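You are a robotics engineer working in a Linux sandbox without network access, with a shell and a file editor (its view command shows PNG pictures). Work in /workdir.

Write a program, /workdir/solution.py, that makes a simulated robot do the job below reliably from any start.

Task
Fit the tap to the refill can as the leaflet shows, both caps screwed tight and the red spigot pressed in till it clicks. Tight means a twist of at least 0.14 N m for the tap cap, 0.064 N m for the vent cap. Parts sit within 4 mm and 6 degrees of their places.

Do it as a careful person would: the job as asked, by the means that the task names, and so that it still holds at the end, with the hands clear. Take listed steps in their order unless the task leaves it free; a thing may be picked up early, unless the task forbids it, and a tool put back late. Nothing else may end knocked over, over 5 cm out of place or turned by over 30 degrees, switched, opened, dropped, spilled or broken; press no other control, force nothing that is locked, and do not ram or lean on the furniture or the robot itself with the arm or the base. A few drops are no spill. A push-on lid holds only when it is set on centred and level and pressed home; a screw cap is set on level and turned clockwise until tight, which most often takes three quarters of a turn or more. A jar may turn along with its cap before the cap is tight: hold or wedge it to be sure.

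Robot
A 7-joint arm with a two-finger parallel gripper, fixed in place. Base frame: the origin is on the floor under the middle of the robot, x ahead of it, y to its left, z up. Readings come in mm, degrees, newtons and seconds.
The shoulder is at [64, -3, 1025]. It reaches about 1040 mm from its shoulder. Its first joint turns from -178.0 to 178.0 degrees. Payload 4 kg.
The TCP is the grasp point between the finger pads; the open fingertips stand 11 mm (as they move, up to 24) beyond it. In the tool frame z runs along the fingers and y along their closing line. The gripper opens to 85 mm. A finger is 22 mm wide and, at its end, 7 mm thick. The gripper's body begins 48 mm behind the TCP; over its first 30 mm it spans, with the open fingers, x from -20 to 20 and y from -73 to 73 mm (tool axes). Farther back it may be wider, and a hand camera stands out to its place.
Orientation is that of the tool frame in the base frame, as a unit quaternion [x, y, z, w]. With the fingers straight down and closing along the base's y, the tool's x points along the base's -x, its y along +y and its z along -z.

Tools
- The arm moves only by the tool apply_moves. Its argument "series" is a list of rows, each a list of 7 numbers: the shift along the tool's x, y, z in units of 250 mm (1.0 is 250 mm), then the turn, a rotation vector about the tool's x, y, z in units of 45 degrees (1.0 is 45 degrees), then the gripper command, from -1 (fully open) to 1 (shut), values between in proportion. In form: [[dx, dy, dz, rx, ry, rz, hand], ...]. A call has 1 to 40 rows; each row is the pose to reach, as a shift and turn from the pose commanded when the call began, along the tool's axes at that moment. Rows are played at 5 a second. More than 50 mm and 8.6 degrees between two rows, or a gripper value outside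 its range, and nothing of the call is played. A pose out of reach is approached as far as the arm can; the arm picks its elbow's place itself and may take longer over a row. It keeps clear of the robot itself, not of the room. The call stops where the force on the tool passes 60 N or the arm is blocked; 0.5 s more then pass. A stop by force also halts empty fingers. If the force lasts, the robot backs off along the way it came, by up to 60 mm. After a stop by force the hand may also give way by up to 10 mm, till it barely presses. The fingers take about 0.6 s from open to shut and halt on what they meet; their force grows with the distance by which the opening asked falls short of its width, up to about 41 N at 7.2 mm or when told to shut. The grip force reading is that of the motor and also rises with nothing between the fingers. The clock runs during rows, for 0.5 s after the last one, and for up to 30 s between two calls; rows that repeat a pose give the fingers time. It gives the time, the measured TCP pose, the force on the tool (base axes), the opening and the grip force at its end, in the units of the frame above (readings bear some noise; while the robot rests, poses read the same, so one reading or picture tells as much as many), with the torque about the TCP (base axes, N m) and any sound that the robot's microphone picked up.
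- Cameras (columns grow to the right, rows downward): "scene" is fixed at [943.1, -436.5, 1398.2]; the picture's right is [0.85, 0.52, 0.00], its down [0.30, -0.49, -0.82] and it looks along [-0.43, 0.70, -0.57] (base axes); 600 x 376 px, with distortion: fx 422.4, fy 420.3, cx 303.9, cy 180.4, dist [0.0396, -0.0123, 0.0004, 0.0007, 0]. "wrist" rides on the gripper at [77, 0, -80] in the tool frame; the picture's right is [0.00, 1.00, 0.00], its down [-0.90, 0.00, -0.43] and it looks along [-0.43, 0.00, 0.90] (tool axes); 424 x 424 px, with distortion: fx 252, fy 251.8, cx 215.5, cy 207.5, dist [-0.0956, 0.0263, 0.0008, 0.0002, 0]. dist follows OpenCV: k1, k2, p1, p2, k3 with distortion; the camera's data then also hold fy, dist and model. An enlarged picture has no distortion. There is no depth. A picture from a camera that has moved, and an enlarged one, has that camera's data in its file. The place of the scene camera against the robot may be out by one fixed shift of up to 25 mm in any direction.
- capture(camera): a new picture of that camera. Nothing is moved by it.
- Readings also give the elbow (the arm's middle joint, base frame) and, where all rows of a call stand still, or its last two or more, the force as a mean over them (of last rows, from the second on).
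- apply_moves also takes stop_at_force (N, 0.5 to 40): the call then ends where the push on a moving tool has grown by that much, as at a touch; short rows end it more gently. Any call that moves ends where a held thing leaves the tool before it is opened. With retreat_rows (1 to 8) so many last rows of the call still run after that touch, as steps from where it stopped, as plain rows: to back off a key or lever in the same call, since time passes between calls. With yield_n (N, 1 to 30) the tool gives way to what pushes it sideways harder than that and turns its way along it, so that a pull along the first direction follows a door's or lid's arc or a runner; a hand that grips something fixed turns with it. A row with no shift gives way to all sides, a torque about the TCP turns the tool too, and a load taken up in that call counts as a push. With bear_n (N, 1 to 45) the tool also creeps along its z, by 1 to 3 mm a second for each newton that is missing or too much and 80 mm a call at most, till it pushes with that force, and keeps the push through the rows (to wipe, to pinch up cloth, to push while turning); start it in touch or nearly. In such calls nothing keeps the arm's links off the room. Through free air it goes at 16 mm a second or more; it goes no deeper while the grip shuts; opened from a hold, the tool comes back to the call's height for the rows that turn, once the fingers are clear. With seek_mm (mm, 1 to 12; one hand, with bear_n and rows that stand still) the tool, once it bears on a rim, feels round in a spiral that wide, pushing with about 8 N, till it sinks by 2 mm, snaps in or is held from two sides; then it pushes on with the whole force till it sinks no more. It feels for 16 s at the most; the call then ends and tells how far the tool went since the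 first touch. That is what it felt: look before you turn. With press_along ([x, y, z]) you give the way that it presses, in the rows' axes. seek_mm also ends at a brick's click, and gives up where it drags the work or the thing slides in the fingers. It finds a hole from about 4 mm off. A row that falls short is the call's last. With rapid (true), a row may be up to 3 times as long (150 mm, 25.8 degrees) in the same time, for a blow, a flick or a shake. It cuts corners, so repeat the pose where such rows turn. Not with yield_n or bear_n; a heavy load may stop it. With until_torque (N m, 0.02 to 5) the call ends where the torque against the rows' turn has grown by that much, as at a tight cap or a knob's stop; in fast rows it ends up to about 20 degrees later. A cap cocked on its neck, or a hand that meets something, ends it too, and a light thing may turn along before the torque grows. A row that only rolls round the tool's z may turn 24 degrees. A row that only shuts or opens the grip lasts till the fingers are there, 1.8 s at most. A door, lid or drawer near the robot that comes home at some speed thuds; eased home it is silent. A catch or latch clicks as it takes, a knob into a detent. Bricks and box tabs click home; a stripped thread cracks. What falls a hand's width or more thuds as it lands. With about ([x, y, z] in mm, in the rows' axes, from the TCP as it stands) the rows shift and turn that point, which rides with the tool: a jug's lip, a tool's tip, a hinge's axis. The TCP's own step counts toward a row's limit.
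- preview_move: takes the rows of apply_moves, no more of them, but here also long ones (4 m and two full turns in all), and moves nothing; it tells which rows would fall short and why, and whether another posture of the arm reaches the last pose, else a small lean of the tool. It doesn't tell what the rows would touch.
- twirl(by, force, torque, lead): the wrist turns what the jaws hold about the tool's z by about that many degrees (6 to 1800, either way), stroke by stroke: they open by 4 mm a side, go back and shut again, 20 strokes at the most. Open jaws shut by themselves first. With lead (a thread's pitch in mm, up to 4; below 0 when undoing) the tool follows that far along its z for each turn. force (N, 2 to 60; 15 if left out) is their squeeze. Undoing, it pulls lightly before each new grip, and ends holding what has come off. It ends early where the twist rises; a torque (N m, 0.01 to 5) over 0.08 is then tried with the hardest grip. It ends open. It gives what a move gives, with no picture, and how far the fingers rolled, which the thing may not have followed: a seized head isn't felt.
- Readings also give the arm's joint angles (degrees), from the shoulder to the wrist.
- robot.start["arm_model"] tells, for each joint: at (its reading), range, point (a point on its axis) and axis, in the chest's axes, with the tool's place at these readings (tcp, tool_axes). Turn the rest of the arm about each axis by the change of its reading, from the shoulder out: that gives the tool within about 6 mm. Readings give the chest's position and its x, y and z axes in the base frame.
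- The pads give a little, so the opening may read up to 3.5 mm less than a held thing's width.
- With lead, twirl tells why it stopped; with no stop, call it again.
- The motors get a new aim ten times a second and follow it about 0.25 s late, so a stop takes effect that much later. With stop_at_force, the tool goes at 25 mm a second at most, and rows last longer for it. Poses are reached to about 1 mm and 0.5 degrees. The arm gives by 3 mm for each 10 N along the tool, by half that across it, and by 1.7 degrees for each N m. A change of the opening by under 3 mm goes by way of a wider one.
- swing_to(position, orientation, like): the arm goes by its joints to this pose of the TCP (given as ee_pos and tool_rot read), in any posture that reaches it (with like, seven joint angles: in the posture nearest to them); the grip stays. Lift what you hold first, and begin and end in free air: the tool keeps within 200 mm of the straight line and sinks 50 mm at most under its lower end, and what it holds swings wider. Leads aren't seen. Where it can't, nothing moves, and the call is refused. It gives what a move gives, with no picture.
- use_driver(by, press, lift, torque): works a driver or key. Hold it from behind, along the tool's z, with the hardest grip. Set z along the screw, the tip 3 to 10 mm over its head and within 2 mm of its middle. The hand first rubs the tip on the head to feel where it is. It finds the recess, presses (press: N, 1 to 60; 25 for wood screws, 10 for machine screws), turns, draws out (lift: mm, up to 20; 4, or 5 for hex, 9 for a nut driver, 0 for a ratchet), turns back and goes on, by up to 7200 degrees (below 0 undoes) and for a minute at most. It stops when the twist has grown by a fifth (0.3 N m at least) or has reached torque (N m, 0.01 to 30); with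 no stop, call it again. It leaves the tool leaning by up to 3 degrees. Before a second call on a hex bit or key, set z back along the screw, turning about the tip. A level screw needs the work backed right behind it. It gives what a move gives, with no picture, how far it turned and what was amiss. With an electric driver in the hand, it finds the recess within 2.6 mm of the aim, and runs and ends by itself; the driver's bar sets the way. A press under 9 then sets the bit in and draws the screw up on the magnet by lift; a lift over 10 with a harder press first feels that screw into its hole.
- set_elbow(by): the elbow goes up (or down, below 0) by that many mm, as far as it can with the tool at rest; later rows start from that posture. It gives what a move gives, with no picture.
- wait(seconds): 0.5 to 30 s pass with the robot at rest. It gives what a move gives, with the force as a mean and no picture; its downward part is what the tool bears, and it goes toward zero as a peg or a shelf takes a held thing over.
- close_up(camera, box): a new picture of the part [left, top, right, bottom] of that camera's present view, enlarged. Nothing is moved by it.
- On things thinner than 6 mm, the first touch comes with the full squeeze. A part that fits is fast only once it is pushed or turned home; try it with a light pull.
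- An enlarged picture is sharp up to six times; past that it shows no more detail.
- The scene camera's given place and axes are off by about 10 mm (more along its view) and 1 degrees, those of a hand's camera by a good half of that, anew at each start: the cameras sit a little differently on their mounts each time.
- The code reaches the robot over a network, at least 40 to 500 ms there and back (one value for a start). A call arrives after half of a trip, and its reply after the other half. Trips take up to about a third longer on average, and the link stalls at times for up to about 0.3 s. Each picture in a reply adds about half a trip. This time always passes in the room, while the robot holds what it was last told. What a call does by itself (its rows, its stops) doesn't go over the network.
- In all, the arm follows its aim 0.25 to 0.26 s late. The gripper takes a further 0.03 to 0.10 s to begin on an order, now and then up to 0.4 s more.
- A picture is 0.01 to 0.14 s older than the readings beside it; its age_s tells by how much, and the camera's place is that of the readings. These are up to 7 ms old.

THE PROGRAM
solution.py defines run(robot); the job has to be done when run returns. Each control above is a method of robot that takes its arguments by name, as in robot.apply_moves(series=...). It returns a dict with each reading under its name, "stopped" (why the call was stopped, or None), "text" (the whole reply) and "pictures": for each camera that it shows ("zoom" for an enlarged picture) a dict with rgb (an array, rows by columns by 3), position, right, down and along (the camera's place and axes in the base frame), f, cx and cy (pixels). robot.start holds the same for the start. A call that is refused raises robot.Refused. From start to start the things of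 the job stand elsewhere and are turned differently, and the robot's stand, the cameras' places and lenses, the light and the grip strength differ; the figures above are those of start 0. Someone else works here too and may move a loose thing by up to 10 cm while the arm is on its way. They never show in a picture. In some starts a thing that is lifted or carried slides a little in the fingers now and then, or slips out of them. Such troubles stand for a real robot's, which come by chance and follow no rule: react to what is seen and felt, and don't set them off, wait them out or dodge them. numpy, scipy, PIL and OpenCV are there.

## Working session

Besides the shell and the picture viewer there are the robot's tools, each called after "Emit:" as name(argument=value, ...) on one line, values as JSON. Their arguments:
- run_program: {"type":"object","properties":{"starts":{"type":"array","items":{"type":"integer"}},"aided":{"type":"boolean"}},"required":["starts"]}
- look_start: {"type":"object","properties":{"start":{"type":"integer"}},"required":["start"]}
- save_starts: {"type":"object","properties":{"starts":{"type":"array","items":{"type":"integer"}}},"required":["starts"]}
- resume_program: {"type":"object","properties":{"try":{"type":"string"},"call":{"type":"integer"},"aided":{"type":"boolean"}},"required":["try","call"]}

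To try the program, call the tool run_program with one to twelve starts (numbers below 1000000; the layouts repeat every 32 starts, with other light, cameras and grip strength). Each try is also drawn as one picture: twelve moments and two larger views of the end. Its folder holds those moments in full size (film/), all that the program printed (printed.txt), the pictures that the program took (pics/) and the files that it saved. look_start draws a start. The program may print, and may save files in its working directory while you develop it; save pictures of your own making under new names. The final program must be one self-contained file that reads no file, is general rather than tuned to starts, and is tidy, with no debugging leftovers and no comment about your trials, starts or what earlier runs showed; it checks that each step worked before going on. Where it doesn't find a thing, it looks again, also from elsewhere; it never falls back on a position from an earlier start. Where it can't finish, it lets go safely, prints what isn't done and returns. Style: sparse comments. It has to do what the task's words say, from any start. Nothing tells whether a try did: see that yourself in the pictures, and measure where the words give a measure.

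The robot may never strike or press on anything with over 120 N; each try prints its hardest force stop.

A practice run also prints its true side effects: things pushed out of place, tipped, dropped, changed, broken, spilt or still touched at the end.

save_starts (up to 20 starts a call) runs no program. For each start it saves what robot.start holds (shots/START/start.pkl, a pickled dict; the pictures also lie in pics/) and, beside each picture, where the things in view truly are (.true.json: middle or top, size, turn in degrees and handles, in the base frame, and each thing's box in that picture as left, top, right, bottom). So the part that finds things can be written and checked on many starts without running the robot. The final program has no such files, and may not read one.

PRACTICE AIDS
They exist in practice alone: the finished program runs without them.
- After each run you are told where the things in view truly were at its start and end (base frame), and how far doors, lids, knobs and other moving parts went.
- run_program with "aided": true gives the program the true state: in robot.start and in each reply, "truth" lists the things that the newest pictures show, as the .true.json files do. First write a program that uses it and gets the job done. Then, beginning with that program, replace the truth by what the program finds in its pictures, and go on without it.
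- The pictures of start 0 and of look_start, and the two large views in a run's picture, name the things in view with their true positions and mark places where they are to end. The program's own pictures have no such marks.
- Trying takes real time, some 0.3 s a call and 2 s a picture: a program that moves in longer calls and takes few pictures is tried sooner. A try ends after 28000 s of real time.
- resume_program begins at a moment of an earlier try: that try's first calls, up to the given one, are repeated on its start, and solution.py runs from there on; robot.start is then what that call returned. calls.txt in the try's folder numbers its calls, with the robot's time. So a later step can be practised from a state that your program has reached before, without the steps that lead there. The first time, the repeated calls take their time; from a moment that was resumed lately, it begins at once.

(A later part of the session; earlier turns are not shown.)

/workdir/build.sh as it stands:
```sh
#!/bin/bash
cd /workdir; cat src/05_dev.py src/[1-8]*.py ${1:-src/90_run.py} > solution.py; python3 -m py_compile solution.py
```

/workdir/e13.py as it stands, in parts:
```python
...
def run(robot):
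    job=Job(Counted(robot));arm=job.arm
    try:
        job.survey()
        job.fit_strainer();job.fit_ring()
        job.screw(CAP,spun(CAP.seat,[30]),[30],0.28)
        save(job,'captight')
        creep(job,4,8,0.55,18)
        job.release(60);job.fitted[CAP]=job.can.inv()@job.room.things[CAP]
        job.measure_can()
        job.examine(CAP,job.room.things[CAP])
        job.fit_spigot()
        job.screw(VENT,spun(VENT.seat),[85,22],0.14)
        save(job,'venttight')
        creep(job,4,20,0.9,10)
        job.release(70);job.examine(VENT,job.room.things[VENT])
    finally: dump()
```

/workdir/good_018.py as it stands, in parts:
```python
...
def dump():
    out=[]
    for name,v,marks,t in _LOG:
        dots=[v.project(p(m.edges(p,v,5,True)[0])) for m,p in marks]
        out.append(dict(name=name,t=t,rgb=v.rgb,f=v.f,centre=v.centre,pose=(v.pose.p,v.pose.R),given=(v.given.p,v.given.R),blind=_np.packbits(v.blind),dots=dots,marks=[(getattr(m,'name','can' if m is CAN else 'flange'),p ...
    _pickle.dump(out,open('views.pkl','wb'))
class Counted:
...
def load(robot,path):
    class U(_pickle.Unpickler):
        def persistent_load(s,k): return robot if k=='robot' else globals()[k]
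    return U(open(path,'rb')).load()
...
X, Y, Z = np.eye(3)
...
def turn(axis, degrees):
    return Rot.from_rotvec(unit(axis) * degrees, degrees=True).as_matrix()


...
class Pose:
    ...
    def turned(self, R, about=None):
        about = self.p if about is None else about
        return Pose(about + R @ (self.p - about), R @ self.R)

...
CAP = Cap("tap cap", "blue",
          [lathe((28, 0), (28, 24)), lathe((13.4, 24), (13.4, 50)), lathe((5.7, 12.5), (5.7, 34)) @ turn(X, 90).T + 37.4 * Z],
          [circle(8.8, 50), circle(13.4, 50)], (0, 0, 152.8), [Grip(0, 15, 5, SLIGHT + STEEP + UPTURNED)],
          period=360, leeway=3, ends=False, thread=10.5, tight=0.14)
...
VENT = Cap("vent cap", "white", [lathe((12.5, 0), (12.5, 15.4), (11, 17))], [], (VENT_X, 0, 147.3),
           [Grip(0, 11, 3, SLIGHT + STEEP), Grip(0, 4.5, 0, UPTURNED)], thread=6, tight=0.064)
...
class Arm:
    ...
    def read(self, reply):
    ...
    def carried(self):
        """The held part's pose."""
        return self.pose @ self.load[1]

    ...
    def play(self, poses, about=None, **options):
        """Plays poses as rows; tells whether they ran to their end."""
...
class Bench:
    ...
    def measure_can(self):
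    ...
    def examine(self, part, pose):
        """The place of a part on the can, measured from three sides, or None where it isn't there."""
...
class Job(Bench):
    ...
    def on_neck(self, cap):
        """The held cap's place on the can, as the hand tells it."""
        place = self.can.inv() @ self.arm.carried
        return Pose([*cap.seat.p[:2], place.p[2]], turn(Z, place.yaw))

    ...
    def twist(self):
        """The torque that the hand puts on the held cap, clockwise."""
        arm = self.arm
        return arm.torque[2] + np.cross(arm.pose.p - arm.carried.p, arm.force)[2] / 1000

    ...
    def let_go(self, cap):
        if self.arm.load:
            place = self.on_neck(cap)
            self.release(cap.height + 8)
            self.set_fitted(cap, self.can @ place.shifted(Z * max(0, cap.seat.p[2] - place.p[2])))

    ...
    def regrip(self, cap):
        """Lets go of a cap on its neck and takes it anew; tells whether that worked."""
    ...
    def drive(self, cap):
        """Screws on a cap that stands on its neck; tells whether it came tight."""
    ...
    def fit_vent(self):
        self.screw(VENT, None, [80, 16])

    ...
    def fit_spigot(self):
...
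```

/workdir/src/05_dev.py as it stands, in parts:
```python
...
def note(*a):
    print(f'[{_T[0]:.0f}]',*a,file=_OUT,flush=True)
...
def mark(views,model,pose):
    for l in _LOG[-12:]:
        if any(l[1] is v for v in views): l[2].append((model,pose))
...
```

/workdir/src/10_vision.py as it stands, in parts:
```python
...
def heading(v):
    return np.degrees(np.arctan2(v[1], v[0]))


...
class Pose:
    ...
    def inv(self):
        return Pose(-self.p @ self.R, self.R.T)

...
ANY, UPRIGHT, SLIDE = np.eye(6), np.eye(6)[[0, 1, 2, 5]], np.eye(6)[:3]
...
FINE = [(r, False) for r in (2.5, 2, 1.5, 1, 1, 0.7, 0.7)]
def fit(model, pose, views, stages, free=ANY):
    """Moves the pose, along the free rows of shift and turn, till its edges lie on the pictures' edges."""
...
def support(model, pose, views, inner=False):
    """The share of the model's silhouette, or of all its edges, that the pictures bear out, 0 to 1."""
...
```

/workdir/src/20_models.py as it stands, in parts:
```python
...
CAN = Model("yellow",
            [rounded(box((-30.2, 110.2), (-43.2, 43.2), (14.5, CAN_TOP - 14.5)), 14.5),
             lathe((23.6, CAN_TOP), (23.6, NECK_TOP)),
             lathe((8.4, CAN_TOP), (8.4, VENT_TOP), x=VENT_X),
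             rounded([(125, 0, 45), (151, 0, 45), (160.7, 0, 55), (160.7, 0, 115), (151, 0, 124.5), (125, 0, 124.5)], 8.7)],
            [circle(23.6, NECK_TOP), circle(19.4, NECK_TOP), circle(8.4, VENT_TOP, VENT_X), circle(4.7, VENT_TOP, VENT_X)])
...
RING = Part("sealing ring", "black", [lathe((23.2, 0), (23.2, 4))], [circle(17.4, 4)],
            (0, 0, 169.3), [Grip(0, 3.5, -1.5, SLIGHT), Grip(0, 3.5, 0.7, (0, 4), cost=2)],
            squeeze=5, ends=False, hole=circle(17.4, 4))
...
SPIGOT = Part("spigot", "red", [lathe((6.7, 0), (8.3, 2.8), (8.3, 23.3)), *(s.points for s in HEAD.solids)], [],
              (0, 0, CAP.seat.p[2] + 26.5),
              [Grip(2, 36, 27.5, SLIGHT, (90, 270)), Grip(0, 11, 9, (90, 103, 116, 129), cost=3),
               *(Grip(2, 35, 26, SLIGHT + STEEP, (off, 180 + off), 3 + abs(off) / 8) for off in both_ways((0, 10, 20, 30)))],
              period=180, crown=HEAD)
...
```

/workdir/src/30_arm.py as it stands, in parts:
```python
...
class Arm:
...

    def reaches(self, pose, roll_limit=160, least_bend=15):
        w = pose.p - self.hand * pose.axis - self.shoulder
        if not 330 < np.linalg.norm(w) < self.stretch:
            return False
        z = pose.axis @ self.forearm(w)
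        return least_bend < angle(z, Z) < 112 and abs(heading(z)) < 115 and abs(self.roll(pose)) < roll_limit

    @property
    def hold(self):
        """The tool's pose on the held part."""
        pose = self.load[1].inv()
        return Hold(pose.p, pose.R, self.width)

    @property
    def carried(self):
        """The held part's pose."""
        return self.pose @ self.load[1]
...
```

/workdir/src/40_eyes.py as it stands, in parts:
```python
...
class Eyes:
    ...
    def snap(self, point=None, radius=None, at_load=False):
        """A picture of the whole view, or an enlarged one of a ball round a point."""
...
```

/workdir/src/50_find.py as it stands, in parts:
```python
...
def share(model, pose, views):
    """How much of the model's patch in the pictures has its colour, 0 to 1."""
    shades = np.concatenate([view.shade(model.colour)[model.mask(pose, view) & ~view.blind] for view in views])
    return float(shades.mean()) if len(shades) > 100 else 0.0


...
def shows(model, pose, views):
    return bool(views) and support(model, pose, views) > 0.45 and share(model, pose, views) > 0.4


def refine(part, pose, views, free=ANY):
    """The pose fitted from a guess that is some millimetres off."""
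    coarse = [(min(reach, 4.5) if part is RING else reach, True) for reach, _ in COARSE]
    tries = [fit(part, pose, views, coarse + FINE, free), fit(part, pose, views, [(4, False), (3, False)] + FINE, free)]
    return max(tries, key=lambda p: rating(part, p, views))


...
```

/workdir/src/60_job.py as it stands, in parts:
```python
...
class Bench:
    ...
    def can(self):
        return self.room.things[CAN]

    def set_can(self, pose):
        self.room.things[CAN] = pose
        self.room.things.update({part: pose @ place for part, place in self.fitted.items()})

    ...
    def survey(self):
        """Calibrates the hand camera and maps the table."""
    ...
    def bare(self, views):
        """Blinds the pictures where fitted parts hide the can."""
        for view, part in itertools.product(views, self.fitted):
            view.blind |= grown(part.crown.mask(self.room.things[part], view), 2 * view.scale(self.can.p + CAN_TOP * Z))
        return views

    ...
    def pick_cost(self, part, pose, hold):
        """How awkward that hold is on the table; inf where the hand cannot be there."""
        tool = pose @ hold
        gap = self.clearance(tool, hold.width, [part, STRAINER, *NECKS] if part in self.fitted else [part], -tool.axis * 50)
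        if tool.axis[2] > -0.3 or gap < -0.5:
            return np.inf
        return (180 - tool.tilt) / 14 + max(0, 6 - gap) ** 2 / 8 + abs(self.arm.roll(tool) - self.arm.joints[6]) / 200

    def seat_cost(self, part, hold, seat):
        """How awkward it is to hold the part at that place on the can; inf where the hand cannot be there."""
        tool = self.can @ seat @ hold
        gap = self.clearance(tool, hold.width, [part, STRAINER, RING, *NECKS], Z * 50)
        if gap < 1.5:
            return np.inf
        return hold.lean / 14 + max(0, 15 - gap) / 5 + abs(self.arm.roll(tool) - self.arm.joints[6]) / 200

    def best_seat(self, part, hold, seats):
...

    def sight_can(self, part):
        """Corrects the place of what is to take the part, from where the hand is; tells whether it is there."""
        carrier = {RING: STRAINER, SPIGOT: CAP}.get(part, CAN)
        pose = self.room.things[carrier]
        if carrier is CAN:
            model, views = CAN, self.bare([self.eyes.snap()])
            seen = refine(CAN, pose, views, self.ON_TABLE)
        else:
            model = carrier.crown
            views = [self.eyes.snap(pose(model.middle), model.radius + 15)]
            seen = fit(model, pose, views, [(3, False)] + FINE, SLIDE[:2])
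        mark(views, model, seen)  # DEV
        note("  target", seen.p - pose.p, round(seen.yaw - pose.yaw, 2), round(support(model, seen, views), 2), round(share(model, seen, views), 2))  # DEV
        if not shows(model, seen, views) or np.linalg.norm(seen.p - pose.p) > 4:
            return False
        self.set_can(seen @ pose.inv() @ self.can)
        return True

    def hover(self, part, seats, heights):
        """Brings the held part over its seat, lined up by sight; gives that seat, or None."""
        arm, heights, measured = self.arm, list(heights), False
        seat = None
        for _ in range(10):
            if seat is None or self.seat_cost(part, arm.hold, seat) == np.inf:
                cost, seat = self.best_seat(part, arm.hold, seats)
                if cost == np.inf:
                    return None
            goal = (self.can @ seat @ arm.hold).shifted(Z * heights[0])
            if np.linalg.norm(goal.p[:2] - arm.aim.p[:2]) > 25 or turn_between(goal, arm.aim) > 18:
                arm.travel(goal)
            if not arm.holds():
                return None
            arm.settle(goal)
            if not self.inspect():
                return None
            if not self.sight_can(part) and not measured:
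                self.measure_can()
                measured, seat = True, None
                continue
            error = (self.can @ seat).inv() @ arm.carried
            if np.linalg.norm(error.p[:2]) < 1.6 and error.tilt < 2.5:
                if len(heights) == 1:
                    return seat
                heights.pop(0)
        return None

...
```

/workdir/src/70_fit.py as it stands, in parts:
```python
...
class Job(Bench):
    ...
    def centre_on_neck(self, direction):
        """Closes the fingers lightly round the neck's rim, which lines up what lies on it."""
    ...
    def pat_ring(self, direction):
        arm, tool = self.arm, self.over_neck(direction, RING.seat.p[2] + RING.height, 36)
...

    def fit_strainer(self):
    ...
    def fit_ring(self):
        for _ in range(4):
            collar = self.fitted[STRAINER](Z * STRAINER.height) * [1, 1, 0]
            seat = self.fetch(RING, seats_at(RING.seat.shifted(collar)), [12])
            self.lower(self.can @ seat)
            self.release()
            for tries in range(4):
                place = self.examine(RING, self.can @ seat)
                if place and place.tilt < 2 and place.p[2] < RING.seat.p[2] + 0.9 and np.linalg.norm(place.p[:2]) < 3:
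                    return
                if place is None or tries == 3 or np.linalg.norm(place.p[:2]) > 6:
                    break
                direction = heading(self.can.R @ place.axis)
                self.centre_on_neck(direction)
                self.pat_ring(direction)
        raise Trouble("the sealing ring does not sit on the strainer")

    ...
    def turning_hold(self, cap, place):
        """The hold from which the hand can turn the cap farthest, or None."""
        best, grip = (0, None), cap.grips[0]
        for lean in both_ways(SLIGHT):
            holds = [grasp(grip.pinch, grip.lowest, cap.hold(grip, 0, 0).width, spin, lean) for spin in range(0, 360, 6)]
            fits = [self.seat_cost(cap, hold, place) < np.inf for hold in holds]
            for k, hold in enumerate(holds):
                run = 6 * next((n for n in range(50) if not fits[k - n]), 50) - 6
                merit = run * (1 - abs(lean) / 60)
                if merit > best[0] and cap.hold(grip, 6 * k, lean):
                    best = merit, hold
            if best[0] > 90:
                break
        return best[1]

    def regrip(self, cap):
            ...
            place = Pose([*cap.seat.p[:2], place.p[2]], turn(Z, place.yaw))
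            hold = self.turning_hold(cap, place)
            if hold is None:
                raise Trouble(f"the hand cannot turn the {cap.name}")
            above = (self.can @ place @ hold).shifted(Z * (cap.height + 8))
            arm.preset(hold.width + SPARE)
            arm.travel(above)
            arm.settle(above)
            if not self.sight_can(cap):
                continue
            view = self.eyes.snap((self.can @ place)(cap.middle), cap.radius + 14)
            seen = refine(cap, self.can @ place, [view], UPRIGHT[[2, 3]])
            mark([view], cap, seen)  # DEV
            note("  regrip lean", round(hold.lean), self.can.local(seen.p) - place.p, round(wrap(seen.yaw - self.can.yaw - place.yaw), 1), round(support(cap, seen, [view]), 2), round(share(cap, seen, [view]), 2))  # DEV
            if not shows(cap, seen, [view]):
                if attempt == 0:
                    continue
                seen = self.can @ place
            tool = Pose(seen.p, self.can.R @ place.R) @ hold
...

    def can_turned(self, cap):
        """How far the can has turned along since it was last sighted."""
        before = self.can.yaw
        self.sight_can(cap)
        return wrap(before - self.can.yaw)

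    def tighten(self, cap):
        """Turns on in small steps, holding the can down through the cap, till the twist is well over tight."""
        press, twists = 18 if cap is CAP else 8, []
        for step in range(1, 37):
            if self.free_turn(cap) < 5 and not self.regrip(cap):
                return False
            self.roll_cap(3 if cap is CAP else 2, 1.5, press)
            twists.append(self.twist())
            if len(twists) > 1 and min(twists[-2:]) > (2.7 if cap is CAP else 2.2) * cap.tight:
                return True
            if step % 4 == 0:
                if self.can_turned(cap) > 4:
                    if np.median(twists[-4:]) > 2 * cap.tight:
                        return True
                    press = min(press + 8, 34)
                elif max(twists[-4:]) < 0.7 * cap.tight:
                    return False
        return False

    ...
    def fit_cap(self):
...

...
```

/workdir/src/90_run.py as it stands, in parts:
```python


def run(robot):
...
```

```bash
cd /workdir; grep SAVED runs/018_start11/notes.txt; sed -n '/^\[19[0-9]\]\|^\[2[0-2][0-9]\]/p' runs/018_start7/notes.txt | cut -c1-140
cat > e14.py <<'E'
def probe(job,cap,name,sense,press):
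    arm=job.arm;job.regrip(cap)
    out=[]
    for k in range(16):
        axis=arm.carried.p
        arm.play([arm.aim.turned(turn(Z,-sense*1.5),axis)]*3,bear_n=press,press_along=(-Z@arm.aim.R).tolist())
        T=job.twist();tr={t['name']:t for t in job.robot.capture(camera='scene')['truth']}
        out.append((round(job.on_neck(cap).yaw,1),round(T,2),tr.get(name,{}).get('yaw'),tr['refill can']['yaw']))
        if sense>0 and k==7: break
    print(name,sense,[tuple(float(x) for x in o) for o in out])
    job.let_go(cap)
def run(robot):
    job=load(Counted(robot),'/workdir/runs/018_start11/fit_spigot.pkl');job.arm.read(robot.start)
    try:
        probe(job,CAP,'tap cap',-1,18)
        job.drive(CAP);job.let_go(CAP);job.measure_can();job.examine(CAP,job.room.things[CAP])
        job.fit_spigot();job.fit_vent()
        probe(job,VENT,'vent cap',-1,8)
    finally: dump()
E
./build.sh e14.py
```

```text
[0] SAVED survey call 0
[66] SAVED fit_strainer call 21
[187] SAVED fit_ring call 75
[354] SAVED fit_cap call 162
[404] SAVED heldtap call 187
[551] SAVED fit_spigot call 248
[600] SAVED spigot call 271
[625] SAVED fit_vent call 282
[754] SAVED heldven call 354
[190] examine sealing ring [  2.45   0.57 169.2 ] tilt 0.8 yaw 165.6 1.0 0.95
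[190] SAVED fit_cap call 101
[190] travel 9 9.0 [618.8  356.97 920.06] 14
[193] travel 8 52.8 [662.49 280.29 895.79] 14
[196] travel 20 43.5 [613.   354.15 918.42] -116
[202]   recognise tap cap [660.26 371.32 764.74] tilt 0.7 yaw -85 sup 0.73 ov 0.97 sh 0.98
[202]   holds 43 5.1
[202] pick tap cap lean 14 w 56 tool lean 15 roll 5
[202] travel 19 2.0 [645.65 360.99 823.46] 5
[215]   hover [ 0.14 -0.08  0.  ] 0.63 0.98
[220]   gripped 56.8 39.4 [0.04 0.11 0.14]
[222]   in hand [-0.58  0.72  0.24] [-0.04  1.54  0.25] 0.83 0.78 0.93 56.8
[222] put down [369.62 477.52 739.75] 0 tool lean 12
[222] travel 20 -0.4 [368.53 476.16 792.95] 5
[228]   in hand [0.76 0.   0.12] [-0.53 -0.26  0.33] 0.95 0.92 0.91 54.1
```

Emit:
resume_program(try="018_start11", call=248, aided=true)

```text
start 11: the program crashed; ended at 592 s after 31 calls; force stops 0; side effects: none; picture: runs/019_start11/film.png
truly, at the start (base frame, mm): refill can middle [409.0, 548.0, 823.0], turned 31.0 degrees; strainer cup middle [559.0, 404.0, 761.0], turned -31.0 degrees; sealing ring middle [603.0, 238.0, 764.0], turned -45.0 degrees; tap cap middle [830.0, 201.0, 765.0], turned 132.0 degrees; tap spigot middle [710.0, 99.0, 761.0], turned 68.0 degrees; vent cap middle [778.0, 316.0, 752.0], turned -42.0 degrees
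truly, at the end (base frame, mm): refill can middle [399.0, 521.0, 823.0], turned 42.0 degrees; tap cap middle [359.0, 478.0, 924.0], turned 160.0 degrees; tap spigot middle [710.0, 99.0, 761.0], turned 68.0 degrees; vent cap middle [778.0, 316.0, 752.0], turned -42.0 degrees; soap bar middle [67.0, 675.0, 751.0], turned -41.0 degrees; sample flask middle [133.0, 736.0, 750.0], turned -48.0 degrees
Traceback (most recent call last):
  File "solution.py", line 1780, in run
    probe(job,CAP,'tap cap',-1,18)
    ~~~~~^^^^^^^^^^^^^^^^^^^^^^^^^
  File "solution.py", line 1770, in probe
    axis=arm.carried.p
         ^^^^^^^^^^^
  File "solution.py", line 674, in carried
    return self.pose @ self.load[1]
                       ~~~~~~~~~^^^
TypeError: 'NoneType' object is not subscriptable
```

```bash
cd /workdir && grep -v "travel [0-9]" runs/019_start11/notes.txt | cut -c1-150 | head; head -5 runs/019_start11/calls.txt | cut -c1-200; wc -l runs/019_start11/calls.txt
```

```text
[532] !! ['<module>', '_run_code']  {'3.38 times; it has an f, cx and cy of its own': ''}
[536] !! ['travel', 'regrip']  {'out of reach, approached as far as the arm can': 'row 7 (row 7: joint 7 at its end (1 is at the shoulder); short by 2
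[544]   target [ -2.36 -40.9    0.  ] 13.27 0.93 0.74
[558] can [335.9  506.26 702.22] 33.54 sup [0.17, 0.24, 0.21]
[568] can [350.6  477.12 739.08] 42.2 overlap 0.68
[580] can [350.98 477.2  739.61] 42.11 sup [0.68, 0.86, 0.66]
[592] examine tap cap [ -0.3    0.19 160.17] tilt 17.9 yaw 28.2 0.64 0.88
1 7.8 s apply_moves
2 9.6 s set_elbow
3 9.9 s close_up
4 12.7 s apply_moves
5 13.1 s close_up
279 runs/019_start11/calls.txt
```

View /workdir/runs/019_start11/film.png

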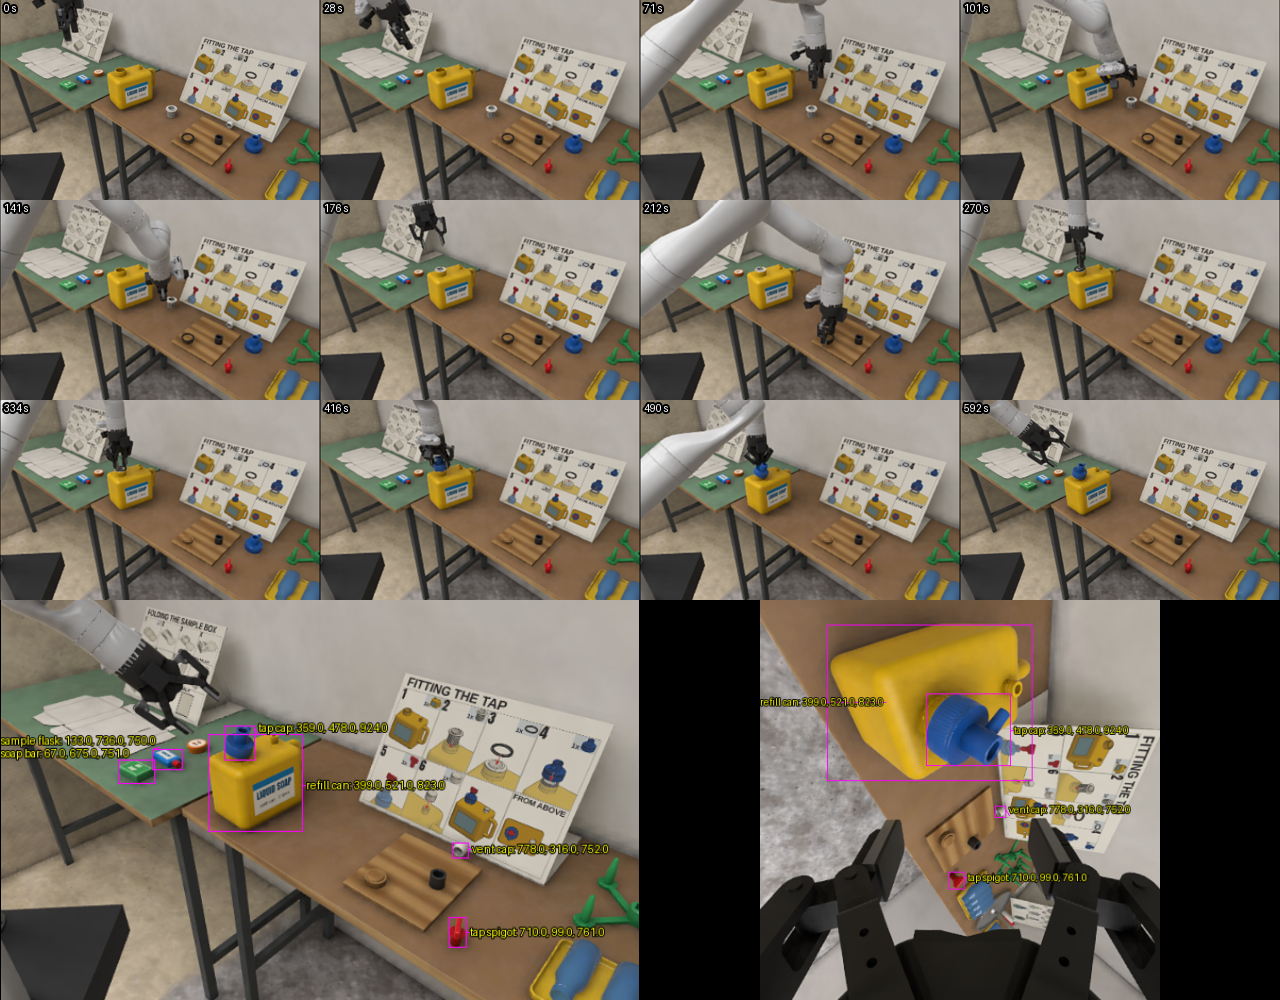

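```bash
cd /workdir; python3 - <<'E'
s=open('/workdir/src/60_job.py').read()
a=s.index("    def sight_can(self");b=s.index("    def hover(self")
s=s[:a]+'''    def sight(self, model):
        """The can's pose by one picture, from where the hand is, of the can or of its tap cap; or None."""
        pose = self.room.things[model]
        if model is CAN:
            views = self.bare([self.eyes.snap()])
            seen = refine(CAN, pose, views, self.ON_TABLE)
        else:
            views = [self.eyes.snap(pose(model.middle), model.radius + 15)]
            seen = fit(model, pose, views, [(3, False)] + FINE, SLIDE[:2])
        mark(views, model, seen)  # DEV
        note("  target", seen.p - pose.p, round(seen.yaw - pose.yaw, 2), round(support(model, seen, views), 2), round(share(model, seen, views), 2))  # DEV
        return seen @ pose.inv() @ self.can if shows(model, seen, views) else None

'''+s[b:]
s=s.replace('''            if not self.sight_can(part) and not measured:
                self.measure_can()
                measured, seat = True, None
                continue
''','''            seen = self.sight(CAP if part is SPIGOT else CAN)
            moved = np.linalg.norm(seen(seat.p) - self.can(seat.p)) if seen else np.inf
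            if moved > 1.5 and not measured or 6 < moved < np.inf:
                self.measure_can()
                measured, seat = True, None
                continue
            if part is SPIGOT and moved < 1.5:
                self.set_can(seen)
''')
s=s.replace('''        return hold.lean / 14 + max(0, 15 - gap) / 5 + abs(self.arm.roll(tool) - self.arm.joints[6]) / 200
''','''        return hold.lean / 14 + max(0, 15 - gap) / 5 + self.arm.strain(tool)
''')
s=s.replace('''max(0, 6 - gap) ** 2 / 8 + abs(self.arm.roll(tool) - self.arm.joints[6]) / 200''','''max(0, 6 - gap) ** 2 / 8 + self.arm.strain(tool)''')
open('/workdir/src/60_job.py','w').write(s)
s=open('/workdir/src/30_arm.py').read()
s=s.replace('''    @property
    def hold(self):''','''    def strain(self, pose):
        """A cost for poses near the arm's limits or far from its present roll."""
        reach, roll = np.linalg.norm(pose.p - self.hand * pose.axis - self.shoulder), self.roll(pose)
        return max(0, reach + 18 - self.stretch) / 6 + max(0, abs(roll) - 135) / 15 + abs(roll - self.joints[6]) / 200

    @property
    def hold(self):''')
open('/workdir/src/30_arm.py','w').write(s)
s=open('/workdir/src/70_fit.py').read()
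s=s.replace('''            if not self.sight_can(cap):
                continue
''','''            can = self.sight(CAN)
            if can and np.linalg.norm(can(place.p) - self.can(place.p)) < 4:
                self.set_can(can)
            elif attempt == 0:
                continue
''')
s=s.replace('''    def can_turned(self, cap):
        """How far the can has turned along since it was last sighted."""
        before = self.can.yaw
        self.sight_can(cap)
''','''    def can_turned(self):
        """How far the can has turned along since it was last sighted."""
        before = self.can.yaw
        self.set_can(self.sight(CAN) or self.can)
''').replace("self.can_turned(cap)","self.can_turned()")
s=s.replace("if merit > best[0] and cap.hold(grip, 6 * k, lean):","if merit > best[0] and fits[(k + 1) % 60] and cap.hold(grip, 6 * k, lean):")
s=s.replace('''            if len(twists) > 1 and min(twists[-2:]) > (2.7 if cap is CAP else 2.2) * cap.tight:
''','''            if twists[-1] > 4 * cap.tight or len(twists) > 1 and min(twists[-2:]) > 2.5 * cap.tight:
''')
s=s.replace('''                if place and place.tilt < 2 and place.p[2] < RING.seat.p[2] + 0.9 and np.linalg.norm(place.p[:2]) < 3:
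                    return
                if place is None or tries == 3 or np.linalg.norm(place.p[:2]) > 6:
                    break
                direction = heading(self.can.R @ place.axis)
                self.centre_on_neck(direction)
                self.pat_ring(direction)
''','''                off = np.linalg.norm(place.p[:2]) if place else np.inf
                flat = off < 6 and place.tilt < 2 and place.p[2] < RING.seat.p[2] + 0.9
                if flat and off < (1.6, 2, 3, 3)[tries]:
                    return
                if off > 6 or tries == 3:
                    break
                direction = self.can.yaw + heading(place.p if flat else place.axis)
                self.centre_on_neck(direction)
                if not flat:
                    self.pat_ring(direction)
''')
open('/workdir/src/70_fit.py','w').write(s)
s=open('/workdir/e14.py').read()
s=s.replace("job=load(Counted(robot),'/workdir/runs/018_start11/fit_spigot.pkl');job.arm.read(robot.start)","job=Job(Counted(robot))").replace("        probe(job,CAP","        job.survey();job.fit_strainer();job.fit_ring();job.fit_cap()\n        probe(job,CAP")
open('/workdir/e14.py','w').write(s)
E
./build.sh e14.py
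```

```text
(no output)
```

Emit:
run_program(starts=[9], aided=true)

```text
start 9: the program ran to its end; ended at 750 s after 470 calls; force stops 0; side effects: none; picture: runs/020_start9/film.png
truly, at the start (base frame, mm): refill can middle [392.0, 498.0, 823.0], turned -32.0 degrees; strainer cup middle [712.0, 146.0, 761.0], turned 73.0 degrees; sealing ring middle [532.0, 238.0, 764.0], turned -45.0 degrees; tap cap middle [529.0, 389.0, 765.0], turned -64.0 degrees; tap spigot middle [636.0, 334.0, 771.0], turned 4.0 degrees; vent cap middle [493.0, 186.0, 748.0], turned -129.0 degrees
truly, at the end (base frame, mm): refill can middle [389.0, 498.0, 823.0], turned -36.0 degrees; tap cap middle [333.0, 535.0, 918.0], turned -58.0 degrees; tap spigot middle [336.0, 537.0, 941.0], turned -37.0 degrees; vent cap middle [413.0, 480.0, 896.0], turned -141.0 degrees; tap leaflet middle [724.0, 453.0, 873.0], turned -48.0 degrees; tap parts board middle [605.0, 251.0, 758.0], turned -45.0 degrees
tap cap -1 [(-19.4, -0.34, -53.0, -34.0), (-17.6, -0.37, -52.0, -34.0), (-16.4, -0.27, -50.0, -34.0), (-14.4, -0.28, -49.0, -34.0), (-13.0, -0.13, -47.0, -34.0), (-11.6, -0.12, -46.0, -34.0), (-10.1, -0.16, -44.0, -34.0), (-8.4, -0.16, -42.0, -34.0), (-6.8, -0.02, -41.0, -34.0), (-5.4, -0.05, -39.0, -34.0), (-4.0, -0.01, -38.0, -34.0), (-2.5, -0.1, -37.0, -34.0), (-1.0, 0.04, -35.0, -34.0), (0.5, -0.04, -34.0, -34.0), (2.2, -0.05, -32.0, -34.0), (3.6, 0.04, -30.0, -34.0)]
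vent cap -1 [(-71.8, -0.02, -157.0, -36.0), (-70.0, -0.0, -155.0, -36.0), (-68.5, 0.01, -154.0, -36.0), (-67.0, 0.01, -153.0, -36.0), (-65.6, 0.04, -152.0, -36.0), (-64.3, -0.06, -152.0, -36.0), (-62.7, -0.02, -150.0, -36.0), (-61.3, -0.11, -149.0, -36.0), (-59.6, 0.07, -148.0, -36.0), (-58.1, 0.02, -147.0, -36.0), (-56.4, 0.01, -146.0, -36.0), (-55.1, -0.05, -145.0, -36.0), (-53.7, -0.0, -144.0, -36.0), (-52.1, -0.0, -143.0, -36.0), (-50.5, 0.02, -142.0, -36.0), (-49.1, -0.01, -141.0, -36.0)]
```

```bash
cd /workdir && python3 sm.py 20 | tail -1
```

```text
   [70]hover [ 0.9 -0.72 0. ] 0.03 0.0 | [81]rec strainer tilt 0.5 sup 0.0 ov 0.0 | [148]ex stra 0.2,0.4,130.9 t0 | [198]ex seal 0.8,0.8,168.4 t0 | TURNED 757 T[0.25, 0.19, 0.35, 0.46, 0.57] regrips 3 | [384]ex tap 0.1,0.1,152.6 t0 y-21 | TURNED 9 T[0.13, 0.17, 0.29, 0.33, 0.31, 0.34, 0.25, 0.2, 0.22, 0.49, 0.68] regrips 2 | [483]ex tap -0.2,0.6,152.2 t1 y-22 | [522] [line, lower] row 14: {heard: snap} | [537]ex spig -0.1,-0.2,179.7 t0 y-0 | TURNED 454 T[0.13, 0.11, 0.16, 0.15, 0.1, 0.09, 0.16, 0.12, 0.21, 0.23] regrips 4 | [714]ex vent 95.2,-0.3,147.7 t1 
```

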